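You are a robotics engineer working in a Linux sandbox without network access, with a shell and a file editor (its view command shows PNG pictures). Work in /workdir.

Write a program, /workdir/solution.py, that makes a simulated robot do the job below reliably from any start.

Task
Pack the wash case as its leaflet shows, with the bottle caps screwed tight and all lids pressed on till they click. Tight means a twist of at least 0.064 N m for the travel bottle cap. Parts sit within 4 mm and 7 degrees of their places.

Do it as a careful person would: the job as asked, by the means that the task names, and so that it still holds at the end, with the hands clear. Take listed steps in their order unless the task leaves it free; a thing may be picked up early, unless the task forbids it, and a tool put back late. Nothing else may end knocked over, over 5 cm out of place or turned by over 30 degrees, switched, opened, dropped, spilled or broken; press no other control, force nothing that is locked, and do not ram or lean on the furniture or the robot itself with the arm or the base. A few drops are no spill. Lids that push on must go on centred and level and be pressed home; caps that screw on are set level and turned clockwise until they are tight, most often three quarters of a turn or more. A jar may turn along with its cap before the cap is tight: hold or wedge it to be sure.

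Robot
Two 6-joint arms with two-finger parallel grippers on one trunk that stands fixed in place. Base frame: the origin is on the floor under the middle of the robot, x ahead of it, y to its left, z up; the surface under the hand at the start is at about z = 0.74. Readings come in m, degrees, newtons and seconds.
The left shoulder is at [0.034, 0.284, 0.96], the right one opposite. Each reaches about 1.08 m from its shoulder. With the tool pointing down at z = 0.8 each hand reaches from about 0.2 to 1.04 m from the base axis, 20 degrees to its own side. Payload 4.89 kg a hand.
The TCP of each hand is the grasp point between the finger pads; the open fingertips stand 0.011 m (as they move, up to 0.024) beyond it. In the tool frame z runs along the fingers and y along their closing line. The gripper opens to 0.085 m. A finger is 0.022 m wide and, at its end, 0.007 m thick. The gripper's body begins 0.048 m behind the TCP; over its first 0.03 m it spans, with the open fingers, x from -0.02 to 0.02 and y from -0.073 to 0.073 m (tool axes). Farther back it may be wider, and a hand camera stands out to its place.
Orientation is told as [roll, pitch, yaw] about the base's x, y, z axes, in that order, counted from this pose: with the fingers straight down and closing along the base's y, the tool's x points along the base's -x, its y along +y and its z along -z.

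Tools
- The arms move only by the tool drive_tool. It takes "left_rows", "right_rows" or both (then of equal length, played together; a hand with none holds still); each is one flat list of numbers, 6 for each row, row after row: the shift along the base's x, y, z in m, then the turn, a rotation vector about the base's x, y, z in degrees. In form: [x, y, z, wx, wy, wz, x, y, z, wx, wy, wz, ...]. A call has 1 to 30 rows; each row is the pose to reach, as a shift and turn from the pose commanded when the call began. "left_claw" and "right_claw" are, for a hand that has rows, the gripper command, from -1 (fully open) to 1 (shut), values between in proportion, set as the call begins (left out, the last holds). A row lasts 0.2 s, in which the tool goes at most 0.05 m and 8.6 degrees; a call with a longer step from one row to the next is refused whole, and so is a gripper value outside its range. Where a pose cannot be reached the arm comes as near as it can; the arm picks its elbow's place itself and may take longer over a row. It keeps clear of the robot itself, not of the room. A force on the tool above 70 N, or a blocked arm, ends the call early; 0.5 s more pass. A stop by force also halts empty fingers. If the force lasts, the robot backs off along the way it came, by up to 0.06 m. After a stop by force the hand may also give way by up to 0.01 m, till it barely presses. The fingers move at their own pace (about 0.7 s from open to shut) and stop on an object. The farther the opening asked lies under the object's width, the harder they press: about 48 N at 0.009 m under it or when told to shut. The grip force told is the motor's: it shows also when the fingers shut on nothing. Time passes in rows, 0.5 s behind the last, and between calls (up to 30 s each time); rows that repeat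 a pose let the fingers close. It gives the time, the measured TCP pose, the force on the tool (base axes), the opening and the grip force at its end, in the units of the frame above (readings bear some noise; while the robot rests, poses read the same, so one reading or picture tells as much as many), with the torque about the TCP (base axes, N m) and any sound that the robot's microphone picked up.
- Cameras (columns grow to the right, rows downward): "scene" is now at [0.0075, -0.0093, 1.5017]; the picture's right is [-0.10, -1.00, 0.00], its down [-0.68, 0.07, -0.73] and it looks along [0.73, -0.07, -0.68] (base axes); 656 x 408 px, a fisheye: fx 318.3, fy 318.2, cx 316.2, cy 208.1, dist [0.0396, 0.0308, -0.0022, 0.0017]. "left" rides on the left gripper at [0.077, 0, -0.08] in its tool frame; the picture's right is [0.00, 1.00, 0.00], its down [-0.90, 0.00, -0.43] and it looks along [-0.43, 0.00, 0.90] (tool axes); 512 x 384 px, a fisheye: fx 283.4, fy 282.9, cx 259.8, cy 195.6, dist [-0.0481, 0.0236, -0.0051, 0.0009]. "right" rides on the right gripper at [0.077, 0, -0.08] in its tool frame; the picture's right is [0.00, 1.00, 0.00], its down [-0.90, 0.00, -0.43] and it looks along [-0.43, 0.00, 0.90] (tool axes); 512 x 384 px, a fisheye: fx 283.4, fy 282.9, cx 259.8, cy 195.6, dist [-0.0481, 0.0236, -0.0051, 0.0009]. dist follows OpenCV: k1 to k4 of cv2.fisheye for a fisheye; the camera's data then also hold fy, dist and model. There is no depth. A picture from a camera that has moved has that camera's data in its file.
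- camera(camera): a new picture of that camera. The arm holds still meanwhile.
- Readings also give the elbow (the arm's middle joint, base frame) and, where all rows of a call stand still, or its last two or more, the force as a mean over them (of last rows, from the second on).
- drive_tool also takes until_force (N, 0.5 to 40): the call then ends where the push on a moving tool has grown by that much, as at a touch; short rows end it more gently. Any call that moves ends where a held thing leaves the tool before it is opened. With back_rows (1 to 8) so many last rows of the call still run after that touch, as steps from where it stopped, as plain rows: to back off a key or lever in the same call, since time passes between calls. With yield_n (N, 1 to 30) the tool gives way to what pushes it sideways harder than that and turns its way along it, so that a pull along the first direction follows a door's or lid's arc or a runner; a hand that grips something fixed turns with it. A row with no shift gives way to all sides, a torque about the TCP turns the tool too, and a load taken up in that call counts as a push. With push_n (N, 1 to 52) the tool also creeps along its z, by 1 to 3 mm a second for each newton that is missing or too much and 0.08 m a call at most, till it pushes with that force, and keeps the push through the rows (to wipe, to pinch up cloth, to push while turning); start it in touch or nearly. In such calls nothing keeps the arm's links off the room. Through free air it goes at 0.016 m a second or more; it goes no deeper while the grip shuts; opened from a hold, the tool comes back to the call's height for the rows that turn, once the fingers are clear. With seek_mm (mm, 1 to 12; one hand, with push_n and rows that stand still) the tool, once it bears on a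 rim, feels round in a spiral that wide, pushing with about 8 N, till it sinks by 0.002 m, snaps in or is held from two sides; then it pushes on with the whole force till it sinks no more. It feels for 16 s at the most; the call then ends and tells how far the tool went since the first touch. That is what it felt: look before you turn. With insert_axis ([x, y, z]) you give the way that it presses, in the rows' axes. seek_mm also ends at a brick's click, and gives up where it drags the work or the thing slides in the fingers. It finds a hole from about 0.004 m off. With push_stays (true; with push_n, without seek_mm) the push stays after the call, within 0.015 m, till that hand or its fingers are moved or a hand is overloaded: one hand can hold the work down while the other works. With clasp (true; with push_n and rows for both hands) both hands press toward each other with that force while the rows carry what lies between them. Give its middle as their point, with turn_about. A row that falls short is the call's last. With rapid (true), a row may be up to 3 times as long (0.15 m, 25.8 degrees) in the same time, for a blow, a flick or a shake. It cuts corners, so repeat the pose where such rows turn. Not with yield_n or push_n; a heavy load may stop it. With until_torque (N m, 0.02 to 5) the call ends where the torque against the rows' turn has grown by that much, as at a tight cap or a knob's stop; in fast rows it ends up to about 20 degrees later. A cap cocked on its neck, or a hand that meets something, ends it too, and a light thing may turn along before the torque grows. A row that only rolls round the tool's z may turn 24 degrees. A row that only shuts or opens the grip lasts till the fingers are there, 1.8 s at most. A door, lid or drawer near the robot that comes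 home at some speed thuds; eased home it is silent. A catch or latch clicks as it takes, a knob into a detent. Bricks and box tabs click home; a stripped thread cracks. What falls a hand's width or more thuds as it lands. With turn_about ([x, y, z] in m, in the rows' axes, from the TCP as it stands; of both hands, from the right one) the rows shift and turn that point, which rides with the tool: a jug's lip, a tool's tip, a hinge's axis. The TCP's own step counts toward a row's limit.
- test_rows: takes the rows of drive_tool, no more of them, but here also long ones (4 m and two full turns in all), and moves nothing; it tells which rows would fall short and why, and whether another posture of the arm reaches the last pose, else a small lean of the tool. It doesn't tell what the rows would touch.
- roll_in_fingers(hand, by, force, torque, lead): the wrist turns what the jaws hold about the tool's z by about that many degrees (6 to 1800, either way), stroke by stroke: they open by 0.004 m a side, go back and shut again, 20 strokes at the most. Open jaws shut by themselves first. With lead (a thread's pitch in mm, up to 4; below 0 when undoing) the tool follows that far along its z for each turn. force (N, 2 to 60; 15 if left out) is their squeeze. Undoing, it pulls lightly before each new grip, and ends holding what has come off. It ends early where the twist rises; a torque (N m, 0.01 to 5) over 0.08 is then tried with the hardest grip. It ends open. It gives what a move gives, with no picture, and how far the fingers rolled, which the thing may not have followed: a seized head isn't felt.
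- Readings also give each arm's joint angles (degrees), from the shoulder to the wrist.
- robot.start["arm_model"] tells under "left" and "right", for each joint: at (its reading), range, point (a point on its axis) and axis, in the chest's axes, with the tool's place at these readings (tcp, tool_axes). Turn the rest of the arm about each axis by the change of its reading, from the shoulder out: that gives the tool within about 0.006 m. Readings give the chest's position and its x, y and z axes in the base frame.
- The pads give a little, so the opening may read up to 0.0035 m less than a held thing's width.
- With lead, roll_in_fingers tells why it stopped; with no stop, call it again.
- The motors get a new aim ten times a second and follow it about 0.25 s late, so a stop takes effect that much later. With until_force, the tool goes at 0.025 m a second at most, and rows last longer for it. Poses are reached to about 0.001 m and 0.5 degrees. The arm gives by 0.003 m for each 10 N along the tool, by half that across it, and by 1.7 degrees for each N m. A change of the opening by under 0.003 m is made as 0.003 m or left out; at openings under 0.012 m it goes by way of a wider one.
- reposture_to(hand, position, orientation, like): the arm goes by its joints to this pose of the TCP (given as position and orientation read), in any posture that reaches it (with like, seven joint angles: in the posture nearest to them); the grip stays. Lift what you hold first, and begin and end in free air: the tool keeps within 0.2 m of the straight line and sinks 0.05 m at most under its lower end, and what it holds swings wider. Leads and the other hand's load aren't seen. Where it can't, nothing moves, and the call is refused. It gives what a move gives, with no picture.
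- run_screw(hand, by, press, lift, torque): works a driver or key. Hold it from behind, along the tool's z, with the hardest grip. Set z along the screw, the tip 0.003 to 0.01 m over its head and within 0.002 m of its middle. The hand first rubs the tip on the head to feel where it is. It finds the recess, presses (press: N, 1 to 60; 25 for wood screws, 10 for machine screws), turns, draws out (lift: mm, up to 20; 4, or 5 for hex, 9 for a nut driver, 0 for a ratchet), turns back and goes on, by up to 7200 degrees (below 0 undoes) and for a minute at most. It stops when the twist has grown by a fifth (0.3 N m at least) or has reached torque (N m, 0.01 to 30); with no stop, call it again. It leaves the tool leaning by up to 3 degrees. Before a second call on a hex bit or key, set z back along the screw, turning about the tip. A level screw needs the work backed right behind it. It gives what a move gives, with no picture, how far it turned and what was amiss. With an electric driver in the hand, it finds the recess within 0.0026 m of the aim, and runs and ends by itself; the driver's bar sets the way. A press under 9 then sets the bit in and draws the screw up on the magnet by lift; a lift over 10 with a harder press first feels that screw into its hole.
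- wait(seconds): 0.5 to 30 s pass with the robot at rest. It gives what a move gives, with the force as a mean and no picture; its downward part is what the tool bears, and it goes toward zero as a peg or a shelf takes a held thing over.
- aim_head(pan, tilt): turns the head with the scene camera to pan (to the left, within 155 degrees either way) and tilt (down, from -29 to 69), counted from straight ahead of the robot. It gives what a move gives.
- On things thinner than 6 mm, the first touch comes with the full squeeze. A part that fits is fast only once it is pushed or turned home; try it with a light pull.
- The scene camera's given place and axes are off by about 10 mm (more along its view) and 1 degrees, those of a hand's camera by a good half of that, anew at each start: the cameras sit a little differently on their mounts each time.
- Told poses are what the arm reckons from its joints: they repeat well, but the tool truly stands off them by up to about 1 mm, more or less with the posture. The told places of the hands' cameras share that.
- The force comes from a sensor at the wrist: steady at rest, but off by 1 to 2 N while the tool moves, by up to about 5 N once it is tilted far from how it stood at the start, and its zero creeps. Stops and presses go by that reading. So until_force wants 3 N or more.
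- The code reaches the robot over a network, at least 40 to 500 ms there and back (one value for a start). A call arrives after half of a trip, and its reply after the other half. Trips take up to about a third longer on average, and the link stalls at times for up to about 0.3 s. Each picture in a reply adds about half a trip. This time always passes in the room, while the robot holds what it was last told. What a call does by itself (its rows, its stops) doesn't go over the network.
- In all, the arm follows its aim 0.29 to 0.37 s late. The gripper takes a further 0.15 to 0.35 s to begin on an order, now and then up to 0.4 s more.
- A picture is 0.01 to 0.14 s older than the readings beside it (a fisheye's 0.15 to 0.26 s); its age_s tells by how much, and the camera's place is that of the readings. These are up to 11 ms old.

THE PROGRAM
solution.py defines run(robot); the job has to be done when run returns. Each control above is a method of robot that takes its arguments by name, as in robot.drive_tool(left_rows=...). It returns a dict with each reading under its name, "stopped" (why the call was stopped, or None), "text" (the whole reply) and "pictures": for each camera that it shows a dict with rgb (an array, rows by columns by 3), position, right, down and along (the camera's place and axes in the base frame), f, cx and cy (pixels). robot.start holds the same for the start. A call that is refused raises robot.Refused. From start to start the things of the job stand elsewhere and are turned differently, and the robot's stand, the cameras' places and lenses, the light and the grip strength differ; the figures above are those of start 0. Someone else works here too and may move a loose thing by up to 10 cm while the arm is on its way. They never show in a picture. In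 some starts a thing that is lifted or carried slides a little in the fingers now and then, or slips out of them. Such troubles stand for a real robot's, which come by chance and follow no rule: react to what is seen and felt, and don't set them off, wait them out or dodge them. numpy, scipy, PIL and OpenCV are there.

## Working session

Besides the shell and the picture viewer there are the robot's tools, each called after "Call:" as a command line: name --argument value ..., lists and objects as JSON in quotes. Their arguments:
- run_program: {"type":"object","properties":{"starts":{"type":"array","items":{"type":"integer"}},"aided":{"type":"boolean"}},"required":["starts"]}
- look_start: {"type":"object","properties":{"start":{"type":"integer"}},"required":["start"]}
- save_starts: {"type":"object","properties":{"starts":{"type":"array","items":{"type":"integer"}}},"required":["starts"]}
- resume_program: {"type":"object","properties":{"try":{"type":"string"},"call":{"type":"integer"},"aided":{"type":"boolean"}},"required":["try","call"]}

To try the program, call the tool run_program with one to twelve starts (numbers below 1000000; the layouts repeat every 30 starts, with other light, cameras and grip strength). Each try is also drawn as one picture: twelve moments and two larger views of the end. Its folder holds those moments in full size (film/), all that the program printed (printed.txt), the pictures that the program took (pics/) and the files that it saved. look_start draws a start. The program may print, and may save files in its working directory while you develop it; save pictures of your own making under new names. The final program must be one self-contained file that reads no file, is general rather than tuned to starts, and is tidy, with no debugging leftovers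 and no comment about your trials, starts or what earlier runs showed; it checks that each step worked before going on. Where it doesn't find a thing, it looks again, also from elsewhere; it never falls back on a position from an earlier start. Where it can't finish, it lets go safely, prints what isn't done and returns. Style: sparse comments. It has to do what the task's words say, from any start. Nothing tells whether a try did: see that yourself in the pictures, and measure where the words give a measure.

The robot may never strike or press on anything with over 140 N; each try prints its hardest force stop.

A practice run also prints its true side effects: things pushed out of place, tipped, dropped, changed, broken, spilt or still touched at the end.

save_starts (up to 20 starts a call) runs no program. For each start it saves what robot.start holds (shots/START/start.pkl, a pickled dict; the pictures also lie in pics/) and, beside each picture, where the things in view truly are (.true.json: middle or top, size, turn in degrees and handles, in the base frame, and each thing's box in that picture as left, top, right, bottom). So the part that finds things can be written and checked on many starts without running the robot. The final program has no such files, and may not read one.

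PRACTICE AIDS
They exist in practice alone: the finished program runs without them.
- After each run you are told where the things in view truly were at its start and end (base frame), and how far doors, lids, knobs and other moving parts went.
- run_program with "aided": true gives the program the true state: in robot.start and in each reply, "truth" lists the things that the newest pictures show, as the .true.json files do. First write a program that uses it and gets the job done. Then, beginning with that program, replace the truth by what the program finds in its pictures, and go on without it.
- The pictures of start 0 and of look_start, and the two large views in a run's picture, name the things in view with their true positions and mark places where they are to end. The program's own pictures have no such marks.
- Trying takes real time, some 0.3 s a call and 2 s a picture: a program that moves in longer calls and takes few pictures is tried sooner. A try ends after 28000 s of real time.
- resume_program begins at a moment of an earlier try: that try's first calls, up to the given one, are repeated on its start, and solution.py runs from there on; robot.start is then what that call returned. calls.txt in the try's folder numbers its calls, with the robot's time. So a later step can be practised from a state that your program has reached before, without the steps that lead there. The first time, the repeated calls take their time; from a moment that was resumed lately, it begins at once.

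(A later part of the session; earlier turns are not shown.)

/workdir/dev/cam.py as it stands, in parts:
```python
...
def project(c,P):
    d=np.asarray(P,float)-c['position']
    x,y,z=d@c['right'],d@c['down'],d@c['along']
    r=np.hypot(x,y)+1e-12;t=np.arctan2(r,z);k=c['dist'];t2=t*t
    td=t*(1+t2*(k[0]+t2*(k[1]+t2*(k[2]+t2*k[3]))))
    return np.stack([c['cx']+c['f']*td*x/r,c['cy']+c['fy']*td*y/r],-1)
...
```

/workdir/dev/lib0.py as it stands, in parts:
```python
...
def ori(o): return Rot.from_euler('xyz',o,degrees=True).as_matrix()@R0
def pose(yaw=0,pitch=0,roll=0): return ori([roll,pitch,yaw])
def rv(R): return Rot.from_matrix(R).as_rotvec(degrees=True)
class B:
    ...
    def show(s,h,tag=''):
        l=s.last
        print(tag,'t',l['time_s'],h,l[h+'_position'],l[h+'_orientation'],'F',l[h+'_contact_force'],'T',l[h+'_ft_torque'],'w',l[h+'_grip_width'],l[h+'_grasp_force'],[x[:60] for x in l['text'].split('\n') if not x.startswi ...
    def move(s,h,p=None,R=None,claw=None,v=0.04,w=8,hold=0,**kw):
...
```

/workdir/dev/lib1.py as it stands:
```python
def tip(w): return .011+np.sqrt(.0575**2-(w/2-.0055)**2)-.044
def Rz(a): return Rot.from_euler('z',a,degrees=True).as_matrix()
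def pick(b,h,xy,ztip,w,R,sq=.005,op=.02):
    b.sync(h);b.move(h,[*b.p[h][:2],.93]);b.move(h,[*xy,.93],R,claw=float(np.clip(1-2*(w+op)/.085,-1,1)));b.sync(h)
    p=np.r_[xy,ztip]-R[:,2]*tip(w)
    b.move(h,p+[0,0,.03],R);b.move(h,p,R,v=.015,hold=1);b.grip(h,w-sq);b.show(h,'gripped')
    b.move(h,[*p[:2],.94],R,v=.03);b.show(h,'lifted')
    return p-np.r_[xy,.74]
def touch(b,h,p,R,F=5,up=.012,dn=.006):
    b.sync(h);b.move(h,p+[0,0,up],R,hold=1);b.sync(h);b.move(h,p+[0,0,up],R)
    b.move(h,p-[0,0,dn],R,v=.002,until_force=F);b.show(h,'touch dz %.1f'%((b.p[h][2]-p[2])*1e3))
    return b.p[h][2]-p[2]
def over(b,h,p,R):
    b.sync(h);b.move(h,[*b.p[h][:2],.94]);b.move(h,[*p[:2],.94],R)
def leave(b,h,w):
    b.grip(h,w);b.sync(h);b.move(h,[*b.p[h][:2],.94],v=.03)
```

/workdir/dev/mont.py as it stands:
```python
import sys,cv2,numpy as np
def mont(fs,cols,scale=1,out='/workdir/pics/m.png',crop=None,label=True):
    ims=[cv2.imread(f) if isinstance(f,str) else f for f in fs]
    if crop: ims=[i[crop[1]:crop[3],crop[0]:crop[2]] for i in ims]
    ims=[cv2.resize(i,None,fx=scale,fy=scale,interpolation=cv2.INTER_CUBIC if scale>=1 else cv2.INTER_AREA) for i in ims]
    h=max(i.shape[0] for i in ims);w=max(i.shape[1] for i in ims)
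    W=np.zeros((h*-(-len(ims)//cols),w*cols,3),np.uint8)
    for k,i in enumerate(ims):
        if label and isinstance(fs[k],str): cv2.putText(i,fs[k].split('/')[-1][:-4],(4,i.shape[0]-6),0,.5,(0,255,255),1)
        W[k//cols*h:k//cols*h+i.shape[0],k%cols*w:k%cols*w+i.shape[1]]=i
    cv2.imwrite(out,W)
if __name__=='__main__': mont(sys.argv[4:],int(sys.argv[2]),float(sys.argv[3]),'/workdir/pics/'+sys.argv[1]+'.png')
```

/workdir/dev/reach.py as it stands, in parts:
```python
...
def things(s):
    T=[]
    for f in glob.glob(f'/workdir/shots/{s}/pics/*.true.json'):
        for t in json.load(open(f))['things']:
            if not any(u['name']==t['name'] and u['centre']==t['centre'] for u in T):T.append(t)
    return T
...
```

View /workdir/pics/m.png

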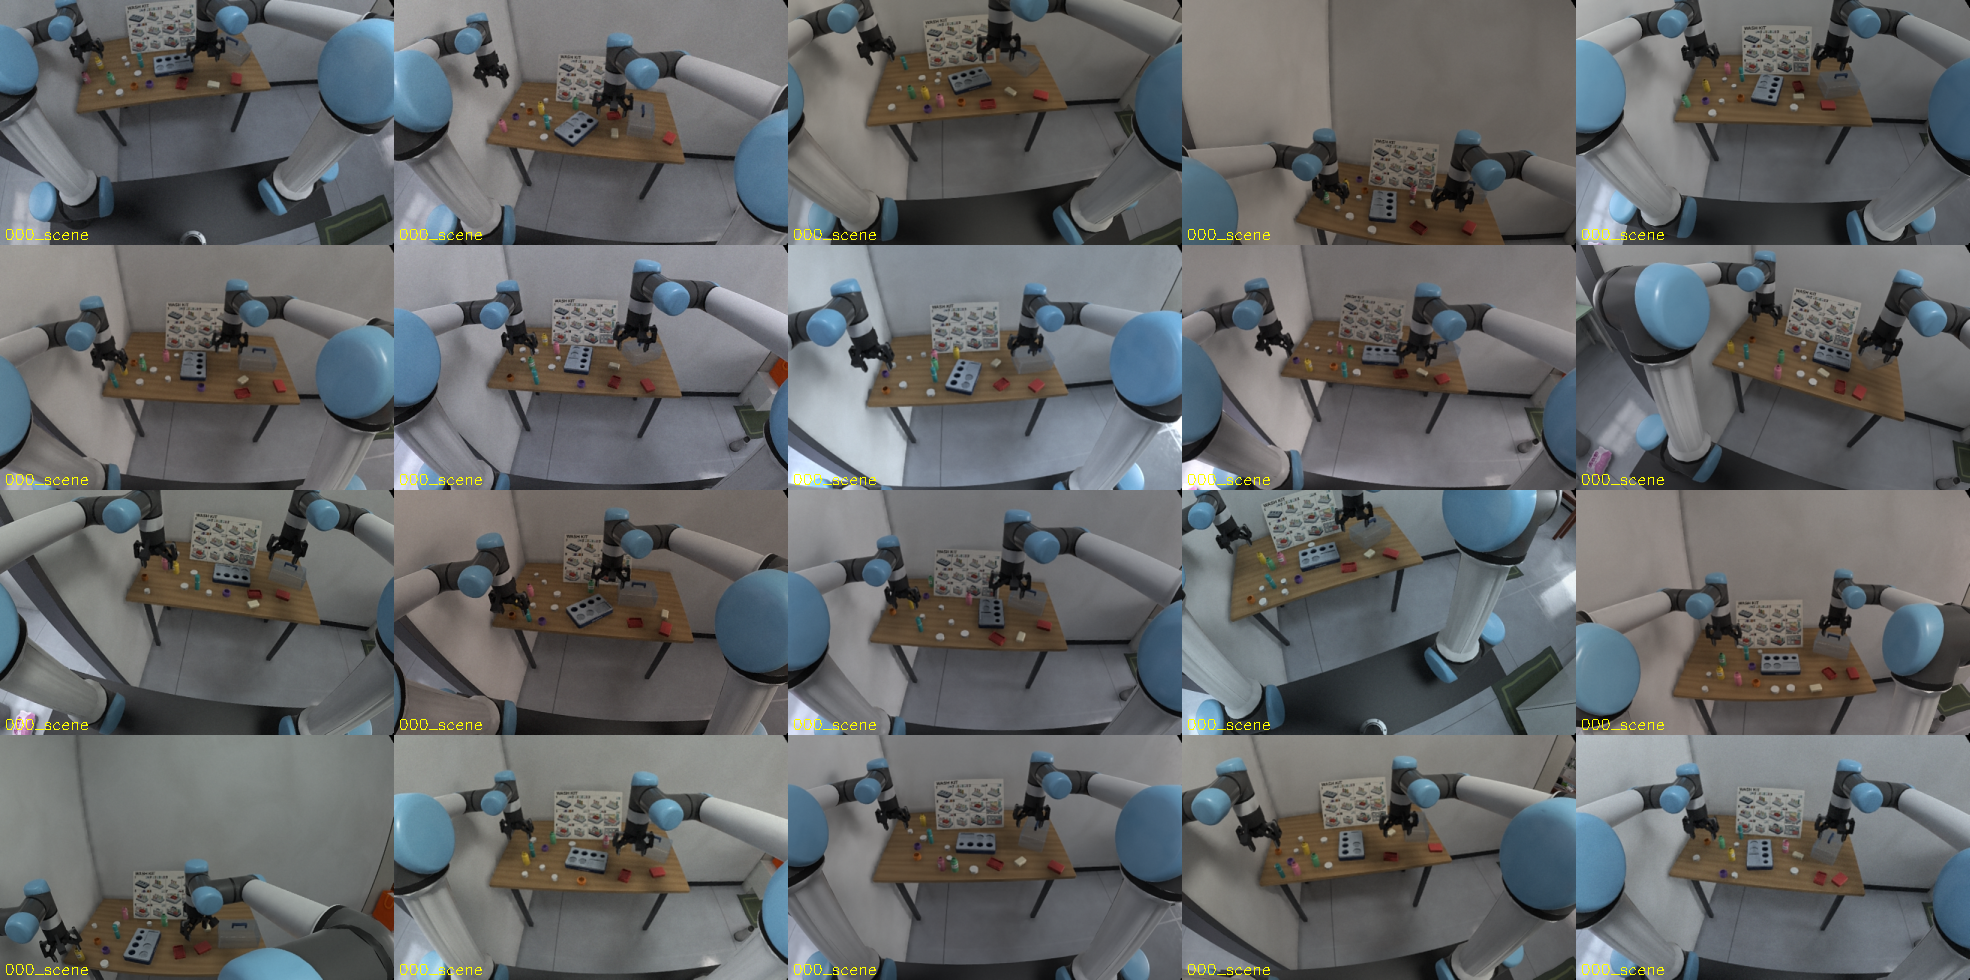

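```bash
cd /workdir; cat > dev/e12.py <<'EOF'
def run(robot):
    b=B(robot);h='left'
    np.set_printoptions(precision=2,suppress=True)
    def err(tag):
        l=b.last;print(tag,'t',l['time_s'],(np.array(l[h+'_position'])-b.p[h])*1e3,rv(ori(l[h+'_orientation'])@b.R[h].T),l[h+'_contact_force'],l['stopped'])
    b.move('right',[.45,-.4,1.0])
    for xy,R in(((.80,.08),pose(0)),((.84,-.01),pose(60,-10)),((.66,.1),pose(-90))):
        b.move(h,[*xy,.95],R);err('over')
        b.last=robot.wait(seconds=.5);err('wait');b.last=robot.wait(seconds=1);err('wait')
        b.move(h,[*xy,.87],R,v=.03);err('down')
        b.move(h,hold=1);err('hold')
        for k in range(4):b.move(h,b.p[h]-[0,0,.002],v=.001);err('step')
        for k in range(4):b.move(h,b.p[h]+[.0004,0,0]);err('x')
        for k in range(4):b.move(h,b.p[h]+[0,.0004,0]);err('y')
        for k in range(3):
            b.move(h,b.p[h]+[0,0,.004]);err('up');b.move(h,b.p[h]-[0,0,.004],v=.001);err('dn')
        b.move(h,[*xy,.95])
    b.move(h,[.6,.05,.85],pose(0,-20),claw=1);b.move(h,[.6,.05,.77]);err('near')
    for k in range(9):b.move(h,b.p[h]-[0,0,.002]);err('press')
    b.move(h,[.6,.05,.77]);err('up')
    b.move(h,[.6,.05,.76],until_force=4,v=.001);b.show(h)
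    try:b.move(h,hold=6,push_n=30,insert_axis=[0,0,-1]);b.show(h)
    except Exception as e:print(e)
    b.move(h,[.6,.05,.85]);b.show(h)
    print(robot.camera(camera=h)['pictures'][h]['right'],robot.camera(camera=h)['pictures'][h]['position'])
EOF
cat dev/lib0.py dev/lib1.py dev/e12.py > solution.py
```

```text
(no output)
```

Call:
run_program --starts '[0]' --aided true

```text
start 0: the program ran to its end; ended at 107 s after 90 calls; force stops 0; side effects: none; picture: runs/015_start0/film.png
truly, at the start (base frame, m): wash case middle [0.785, -0.006, 0.757], turned -90.0 degrees; shampoo bottle middle [0.778, 0.37, 0.781], turned 18.0 degrees; shower gel bottle middle [0.663, 0.305, 0.781], turned 177.0 degrees; conditioner bottle middle [0.791, 0.211, 0.781], turned -25.0 degrees; day cream pot middle [0.904, -0.062, 0.754], turned 149.0 degrees; night cream pot middle [0.629, 0.149, 0.754], turned 4.0 degrees; toothbrush tube middle [0.881, 0.166, 0.789], turned 10.0 degrees; travel soap dish middle [0.648, -0.125, 0.749], turned -36.0 degrees; guest soap middle [0.759, -0.184, 0.752], turned -28.0 degrees; travel bottle cap middle [0.87, 0.24, 0.75], turned 54.0 degrees; travel bottle cap middle [0.677, 0.41, 0.75], turned -146.0 degrees; travel bottle cap middle [0.966, 0.27, 0.75], turned -97.0 degrees; cream pot lid middle [0.651, -0.002, 0.748], turned 0.0 degrees; cream pot lid middle [0.735, 0.291, 0.748], turned -94.0 degrees; soap dish lid middle [0.641, -0.458, 0.751], turned 145.0 degrees; wash case lid middle [0.831, -0.367, 0.797], turned 104.0 degrees
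truly, at the end (base frame, m): wash case middle [0.785, -0.006, 0.757], turned -90.0 degrees; shampoo bottle middle [0.778, 0.37, 0.781], turned 18.0 degrees; shower gel bottle middle [0.663, 0.305, 0.781], turned 177.0 degrees; conditioner bottle middle [0.791, 0.211, 0.781], turned -25.0 degrees; day cream pot middle [0.904, -0.062, 0.754], turned 149.0 degrees; night cream pot middle [0.629, 0.149, 0.754], turned 4.0 degrees; toothbrush tube middle [0.881, 0.166, 0.789], turned 10.0 degrees; travel soap dish middle [0.648, -0.125, 0.749], turned -36.0 degrees; guest soap middle [0.759, -0.184, 0.752], turned -28.0 degrees; travel bottle cap middle [0.87, 0.24, 0.75], turned 54.0 degrees; travel bottle cap middle [0.677, 0.41, 0.75], turned -146.0 degrees; travel bottle cap middle [0.966, 0.27, 0.75], turned -97.0 degrees; cream pot lid middle [0.651, -0.002, 0.748], turned 0.0 degrees; cream pot lid middle [0.735, 0.291, 0.748], turned -94.0 degrees; soap dish lid middle [0.641, -0.458, 0.751], turned 145.0 degrees; wash case lid middle [0.831, -0.367, 0.797], turned 104.0 degrees
  0.1] [0.1, -0.7, 0.5] None
hold t 67.5 [ 0.3  0.4 -0.2] [-0.2 -0.   0.1] [0.4, -0.7, 0.6] None
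step t 68.7 [ 0.   0.4 -0.1] [-0.2 -0.   0.1] [0.3, -0.4, 0.0] None
step t 70.0 [0.2 0.4 0.1] [-0.2 -0.   0.1] [0.1, -0.1, 0.0] None
step t 71.2 [0.1 0.4 0.2] [-0.2 -0.   0.1] [0.3, -0.5, -0.1] None
step t 72.5 [0.  0.2 0.4] [-0.2 -0.   0.1] [-0.1, 0.0, -0.3] None
x t 73.4 [-0.4  0.2  0.5] [-0.2 -0.   0.1] [-0.3, -0.3, -0.3] None
x t 74.2 [0.  0.2 0.4] [-0.2 -0.   0.1] [-0.2, 0.1, -0.5] None
x t 75.1 [-0.4  0.2  0.4] [-0.2 -0.   0.1] [-0.2, 0.1, -0.5] None
x t 76.0 [-0.8  0.2  0.4] [-0.2 -0.   0.1] [-0.4, 0.1, -0.6] None
y t 76.8 [-0.8 -0.2  0.4] [-0.2 -0.   0.1] [-0.3, 0.1, -0.4] None
y t 77.7 [-0.5  0.7 -0.4] [-0.2 -0.   0.1] [-0.5, 0.3, 0.0] None
y t 78.6 [-0.5  0.3 -0.3] [-0.2 -0.   0.1] [-0.7, 0.4, 0.0] None
y t 79.4 [-0.5 -0.1 -0.3] [-0.2 -0.   0.1] [-0.6, 0.1, 0.1] None
up t 80.3 [-0.1  0.6 -0.2] [-0.2 -0.   0.1] [-0.1, -0.4, 0.1] None
dn t 82.0 [-0.5  0.5 -0.3] [-0.2 -0.   0.1] [-0.1, -0.2, 0.2] None
up t 82.8 [-0.2  0.5 -0.1] [-0.2 -0.   0.1] [0.5, 0.2, -0.5] None
dn t 84.5 [-0.4  0.4 -0.2] [-0.2 -0.   0.1] [0.3, -0.3, 0.7] None
up t 85.4 [-0.7  0.5 -0.1] [-0.2 -0.   0.1] [-0.1, 0.5, -0.3] None
dn t 87.0 [0.2 0.2 0.2] [-0.2 -0.   0.1] [0.1, -0.2, 0.2] None
near t 92.6 [ 0.  -0.4  0.1] [ 0.19 -0.   -0.13] [0.1, -0.2, 0.1] None
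press t 93.4 [-0.2 -0.2  0. ] [ 0.19 -0.   -0.13] [0.5, -0.1, -0.2] None
press t 94.3 [-0.3 -0.4  0. ] [ 0.19 -0.   -0.13] [0.1, -0.4, -0.1] None
press t 95.2 [-0.3 -0.4  2. ] [ 0.19 -0.   -0.13] [-0.5, 0.4, 3.9] None
press t 96.0 [-0.3 -0.4  4. ] [ 0.19 -0.1  -0.13] [-1.6, 1.0, 8.3] None
press t 96.9 [-0.3 -0.4  6. ] [ 0.19 -0.1  -0.13] [-1.9, 1.4, 12.5] None
press t 97.8 [-0.3 -0.4  7.9] [ 0.19 -0.2  -0.13] [-2.9, 2.5, 17.0] None
press t 98.6 [-0.4 -0.4  9.9] [ 0.19 -0.2  -0.13] [-3.8, 2.9, 21.4] None
press t 99.5 [-0.4 -0.4 11.9] [ 0.19 -0.3  -0.13] [-4.9, 3.7, 25.8] None
press t 100.3 [-0.4 -0.4 13.9] [ 0.19 -0.3  -0.13] [-5.5, 4.5, 29.9] None
up t 101.2 [-0.3 -0.4 -0.4] [ 0.19  0.1  -0.13] [0.3, 0.0, -0.7] None
 t 103.4 left [0.5997, 0.0495, 0.766] [0.2, -20.0, -0.2] F [-0.4, -0.2, 0.2] T [0.02, -0.03, 0.05] w 0.0 34.0 ['stopped in row 8 (left hand): the force on the tool changed ']
 t 105.5 left [0.5997, 0.0495, 0.7659] [0.0, -20.3, -0.1] F [-6.0, 1.6, 30.4] T [0.06, 0.2, 0.05] w 0.0 34.3 []
 t 106.7 left [0.6, 0.051, 0.836] [0.2, -20.0, -0.2] F [0.6, -0.4, -0.4] T [0.03, 0.1, 0.06] w 0.0 34.3 []
[0. 1. 0.] [0.5  0.05 0.89]
```

```bash
cd /workdir; cat runs/015_start0/printed.txt | cut -c1-200 | head -48
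```

```text
over t 3.9 [-0.2  0.1  0.5] [ 0.1  0.2 -0. ] [0.0, -0.1, 0.2] None
wait t 5.0 [-0.3  0.1 -0.1] [0.  0.1 0. ] [-0.4, 0.0, 0.0] None
wait t 6.6 [-0.3  0.2  0. ] [0.  0.1 0. ] [-0.5, 0.1, 0.0] None
down t 7.8 [-0.3  0.1  0.1] [0.  0.1 0. ] [0.1, 0.2, 0.6] None
hold t 8.9 [-0.3  0.2  0. ] [0.  0.1 0. ] [0.1, 0.1, 0.1] None
step t 10.2 [-0.4 -0.1  0.2] [0.  0.1 0. ] [-0.1, 0.1, -0.1] None
step t 11.4 [-0.5  0.1  0.2] [0.  0.1 0. ] [0.3, 0.1, 0.1] None
step t 12.7 [-0.5 -0.1  0.2] [0.  0.1 0. ] [0.4, -0.1, 0.1] None
step t 14.0 [-0.3 -0.1  0. ] [0.  0.1 0. ] [0.2, -0.3, 0.3] None
x t 14.8 [0.4 0.  0.5] [0.  0.1 0. ] [-0.3, -0.5, 0.6] None
x t 15.7 [-0.1  0.   0.4] [0.  0.1 0. ] [-0.1, -0.4, 0.6] None
x t 16.6 [-0.5  0.   0.4] [0.  0.1 0. ] [-0.1, -0.2, 0.7] None
x t 17.4 [0.  0.  0.1] [0.  0.1 0. ] [-0.2, 0.1, 0.5] None
y t 18.3 [0.  0.5 0.3] [0.  0.1 0. ] [-0.1, -0.2, 0.2] None
y t 19.2 [0.  0.1 0.4] [0.  0.1 0. ] [-0.1, -0.2, 0.3] None
y t 20.0 [ 0.  -0.3  0.4] [0.  0.1 0. ] [0.0, -0.3, 0.2] None
y t 20.9 [0.1 0.2 0.2] [0.  0.1 0. ] [0.0, -0.2, 0.2] None
up t 21.8 [0.2 0.1 0.3] [0. 0. 0.] [0.2, -0.2, 0.1] None
dn t 23.4 [0.4 0.2 0.3] [0.  0.1 0. ] [0.2, 0.2, 0.3] None
up t 24.3 [ 0.2  0.1 -0.4] [0.  0.1 0. ] [0.0, -0.2, -0.1] None
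dn t 25.9 [ 0.2  0.  -0.3] [0.  0.1 0. ] [0.2, 0.3, 0.6] None
up t 26.8 [0.3 0.1 0. ] [0. 0. 0.] [0.4, 0.4, -0.5] None
dn t 28.5 [-0.2 -0.1 -0.1] [0.  0.1 0. ] [0.1, -0.2, 0.3] None
over t 32.0 [-0.1  0.2  0.6] [ 0.21 -0.24  0.08] [0.0, 0.0, -0.4] None
wait t 33.1 [0.  0.2 0.4] [ 0.26 -0.15  0.  ] [0.2, -0.1, -0.5] None
wait t 34.6 [0.  0.2 0.3] [ 0.26 -0.15  0.  ] [0.4, 0.0, -0.7] None
down t 35.9 [-0.2  0.4  0.9] [ 0.26 -0.15  0.  ] [0.1, -0.4, 0.9] None
hold t 37.0 [-0.3  0.3  0.4] [ 0.26 -0.15  0.  ] [0.5, 0.0, 0.6] None
step t 38.2 [-0.2  0.3  0.3] [ 0.26 -0.15  0.  ] [-0.3, -0.3, 0.6] None
step t 39.5 [-0.2  0.6  0.1] [ 0.26 -0.15  0.  ] [-0.2, 0.1, 0.2] None
step t 40.8 [-0.7  0.6  0.3] [ 0.26 -0.15  0.  ] [0.5, -0.5, 0.4] None
step t 42.0 [-0.4  0.7 -0.1] [ 0.26 -0.15  0.  ] [-0.1, 0.0, 0.1] None
x t 42.9 [0.3 0.6 0.2] [ 0.26 -0.15  0.  ] [-0.1, 0.2, 0.2] None
x t 43.8 [-0.1  0.6  0.1] [ 0.26 -0.15  0.  ] [-0.2, 0.0, 0.2] None
x t 44.6 [-0.5  0.6  0.1] [ 0.26 -0.15  0.  ] [-0.3, 0.1, -0.1] None
x t 45.5 [0.2 0.5 0.1] [ 0.26 -0.15  0.  ] [-0.4, -0.2, 0.2] None
y t 46.4 [0.2 0.1 0.1] [ 0.26 -0.15  0.  ] [-0.4, 0.0, 0.1] None
y t 47.2 [ 0.2 -0.3  0.1] [ 0.26 -0.15  0.  ] [-0.2, 0.0, 0.2] None
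y t 48.1 [ 0.   0.2 -0.1] [ 0.26 -0.15  0.  ] [-0.3, -0.2, 0.4] None
y t 49.0 [ 0.  -0.2 -0.1] [ 0.26 -0.15  0.  ] [-0.4, -0.2, 0.3] None
up t 49.8 [0.1 0.  0.2] [ 0.26 -0.15  0.  ] [0.1, 0.2, -0.5] None
dn t 51.5 [ 0.  -0.2 -0.1] [ 0.26 -0.15  0.  ] [0.2, -0.4, -0.1] None
up t 52.3 [0.3 0.1 0.1] [ 0.26 -0.15  0.  ] [0.4, -0.3, -0.2] None
dn t 54.0 [-0.1 -0.1 -0.1] [ 0.26 -0.15  0.  ] [0.2, -0.8, 0.5] None
up t 54.9 [0.  0.  0.2] [ 0.26 -0.15  0.  ] [0.0, -0.4, -0.2] None
dn t 56.5 [-0.3  0.2  0.1] [ 0.26 -0.15  0.  ] [-0.3, -0.6, 0.2] None
over t 62.5 [0.  0.3 0.4] [-0.2 -0.   0.1] [0.6, 0.1, -0.2] None
wait t 63.6 [0.1 0.5 0.5] [-0.2 -0.   0.1] [0.6, 0.0, -0.1] None
```

```bash
cd /workdir; mkdir -p dev/src; cat > dev/hist.py <<'EOF'
import sys;sys.path.insert(0,'/workdir/dev')
from cam import *;from reach import things
import glob
H=np.zeros((700,700));cast=[]
D={}
for s in range(30):
    d=pickle.load(open(f'/workdir/shots/{s}/start.pkl','rb'));T=things(s)
    for h in('left','right'):
        c=d['pictures'][h];l=np.log(cv2.GaussianBlur(c['rgb'].astype('f4'),(0,0),.8)+8)
        f=np.dstack([l[...,0]-l[...,1],l[...,2]-l[...,1],l.max(-1)])
        w=(f[...,0]-f[...,1]>.35)&(f[...,0]>.05)&(f[...,0]<.5)&(f[...,1]>-.7)&(f[...,2]>3.9)
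        m=np.median(f[w],0);cast.append([*m,*f[w].std(0),w.mean()])
        g=f-m
        for t in T:
            if 'case' in t['name'] and 'lid' in t['name']:continue
            u=project(c,t['centre']);dist=np.linalg.norm(t['centre']-c['position'])
            if not(20<u[0]<490 and 20<u[1]<364):continue
            r=int(max(t['size'])*.6/dist*283)+6
            x=g[max(0,int(u[1])-r):int(u[1])+r,max(0,int(u[0])-r):int(u[0])+r].reshape(-1,3)
            x=x[x[:,2]>-1.1]
            D.setdefault(t['name'],[]).append(x)
cast=np.array(cast);np.set_printoptions(precision=3,suppress=True);print(cast.mean(0),cast.std(0),cast.min(0),cast.max(0))
from mont import mont
o=[]
for n,x in D.items():
    x=np.vstack(x);h=np.histogram2d(x[:,1],x[:,0],400,[[-2,2],[-2,2]])[0]
    im=cv2.applyColorMap(np.uint8(np.clip(np.log1p(h)*45,0,255)),cv2.COLORMAP_INFERNO)
    for k in range(0,400,50):im[k]=np.maximum(im[k],50);im[:,k]=np.maximum(im[:,k],50)
    cv2.putText(im,n,(5,15),0,.5,(255,255,255));o.append(im)
mont(o,4,1.2)
EOF
python3 dev/hist.py
```

```text
[ 0.205 -0.302  4.683  0.031  0.04   0.139  0.281] [0.032 0.033 0.11  0.005 0.006 0.017 0.06 ] [ 0.127 -0.371  4.29   0.022  0.027  0.104  0.154] [ 0.263 -0.219  4.949  0.045  0.057  0.183  0.402]
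```

View /workdir/pics/m.png

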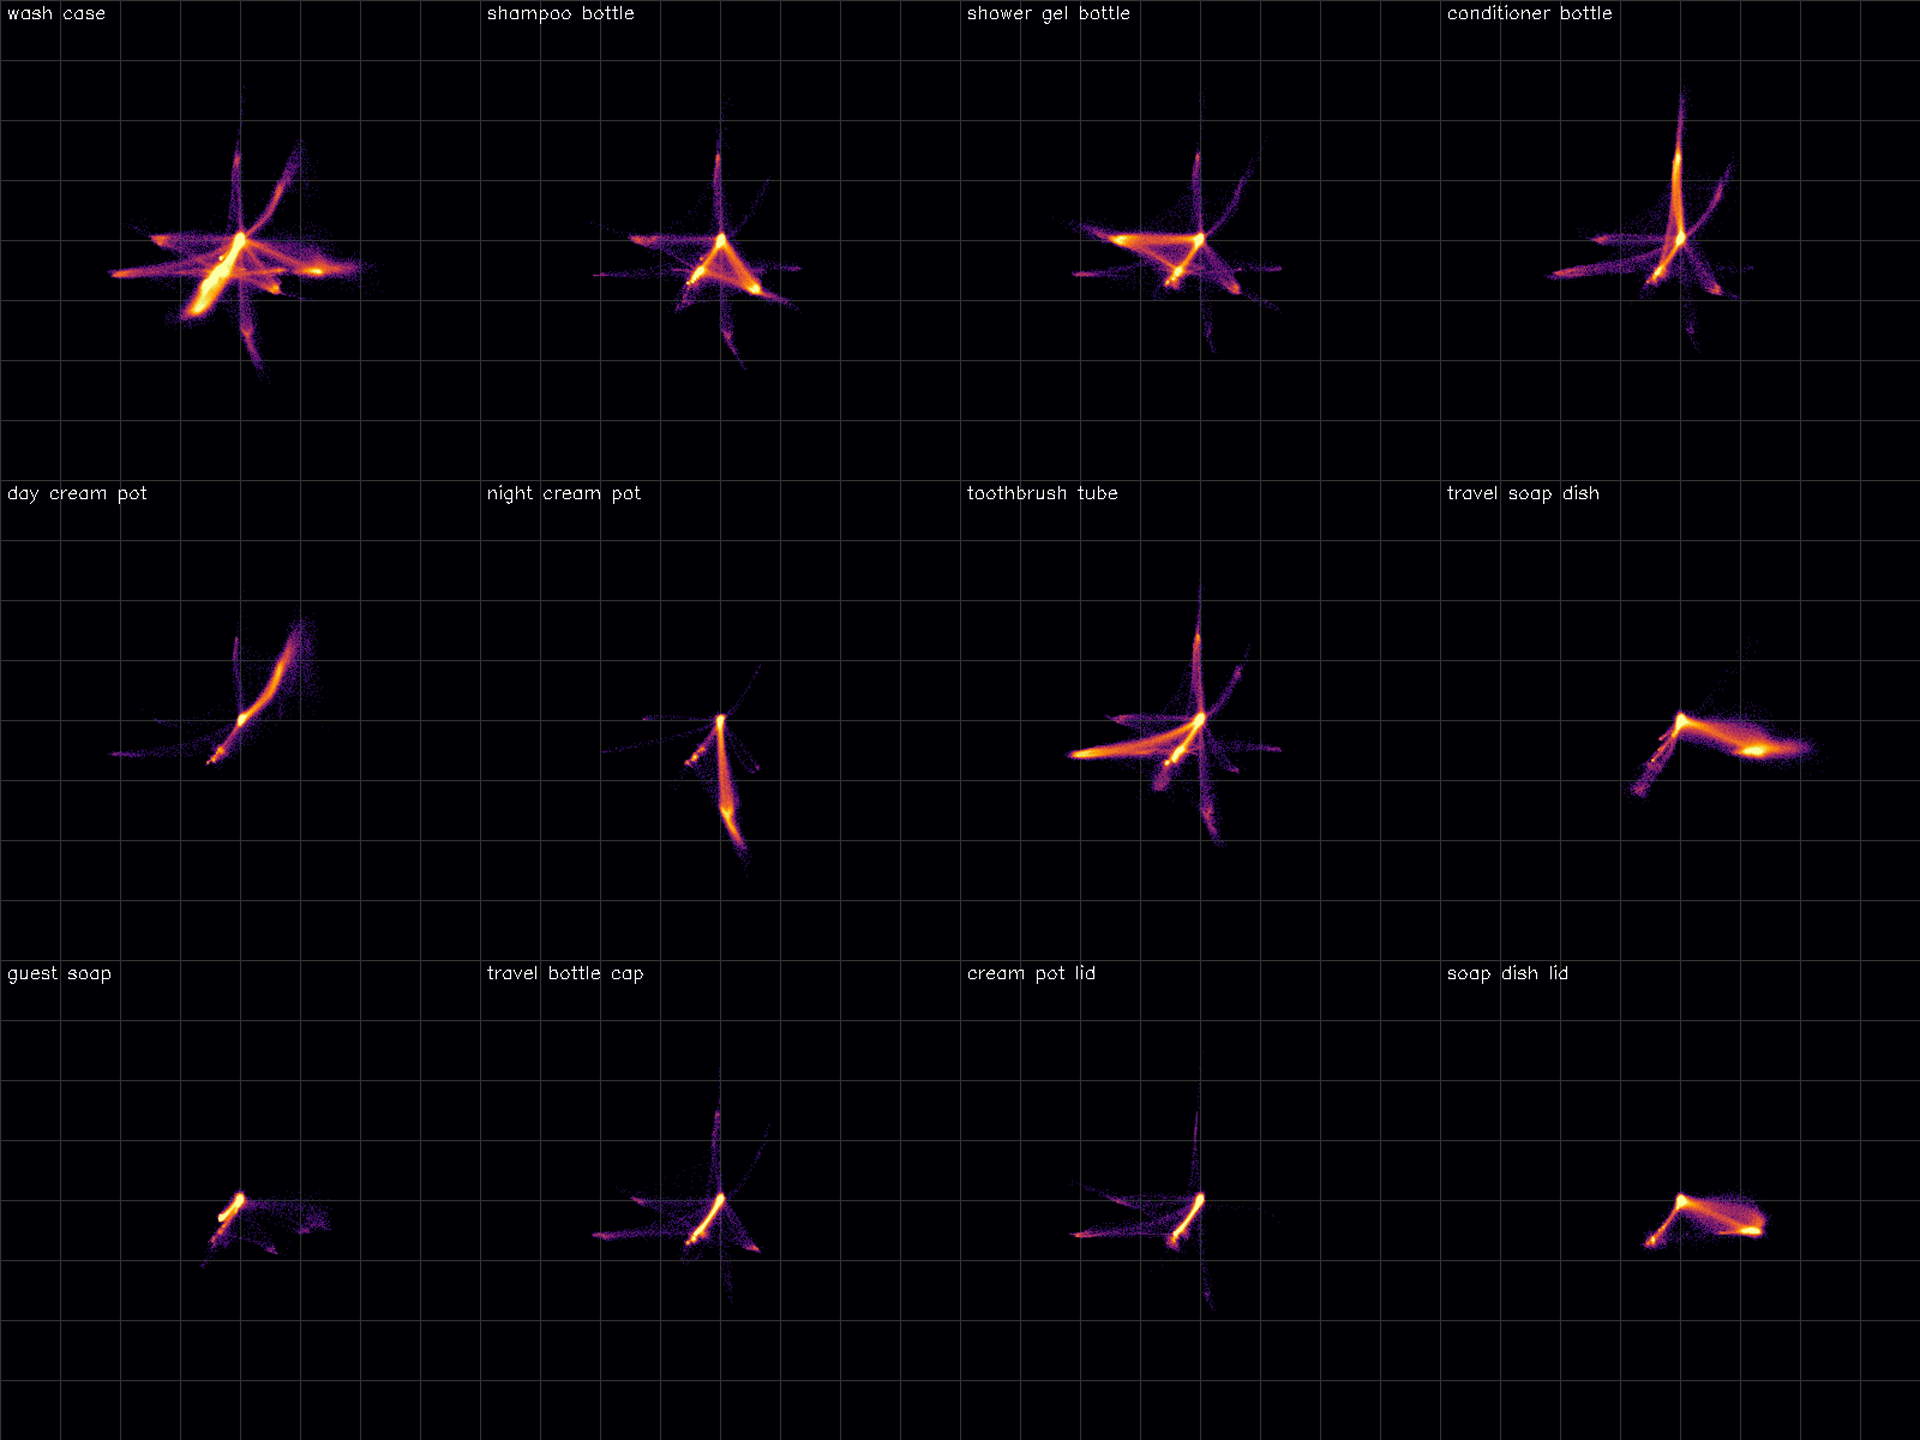

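```bash
cd /workdir; cat >> dev/hist.py <<'EOF'
o=[]
for k,(i,j,R) in enumerate([(1,0,[[-.1,.9],[-.7,.3]]),(1,2,[[-.1,.9],[-1.1,.9]])]):
  for n in('wash case','guest soap','travel bottle cap','cream pot lid'):
    x=np.vstack(D[n]);h=np.histogram2d(x[:,i],x[:,j],400,R)[0]
    im=cv2.applyColorMap(np.uint8(np.clip(np.sqrt(h/len(x))*7000,0,255)),cv2.COLORMAP_INFERNO)
    for k in range(0,400,40):im[k]=np.maximum(im[k],50);im[:,k]=np.maximum(im[:,k],50)
    cv2.putText(im,n,(5,395),0,.5,(255,255,255));o.append(im)
mont(o,4,1.2)
EOF
python3 dev/hist.py
```

```text
[ 0.205 -0.302  4.683  0.031  0.04   0.139  0.281] [0.032 0.033 0.11  0.005 0.006 0.017 0.06 ] [ 0.127 -0.371  4.29   0.022  0.027  0.104  0.154] [ 0.263 -0.219  4.949  0.045  0.057  0.183  0.402]
```

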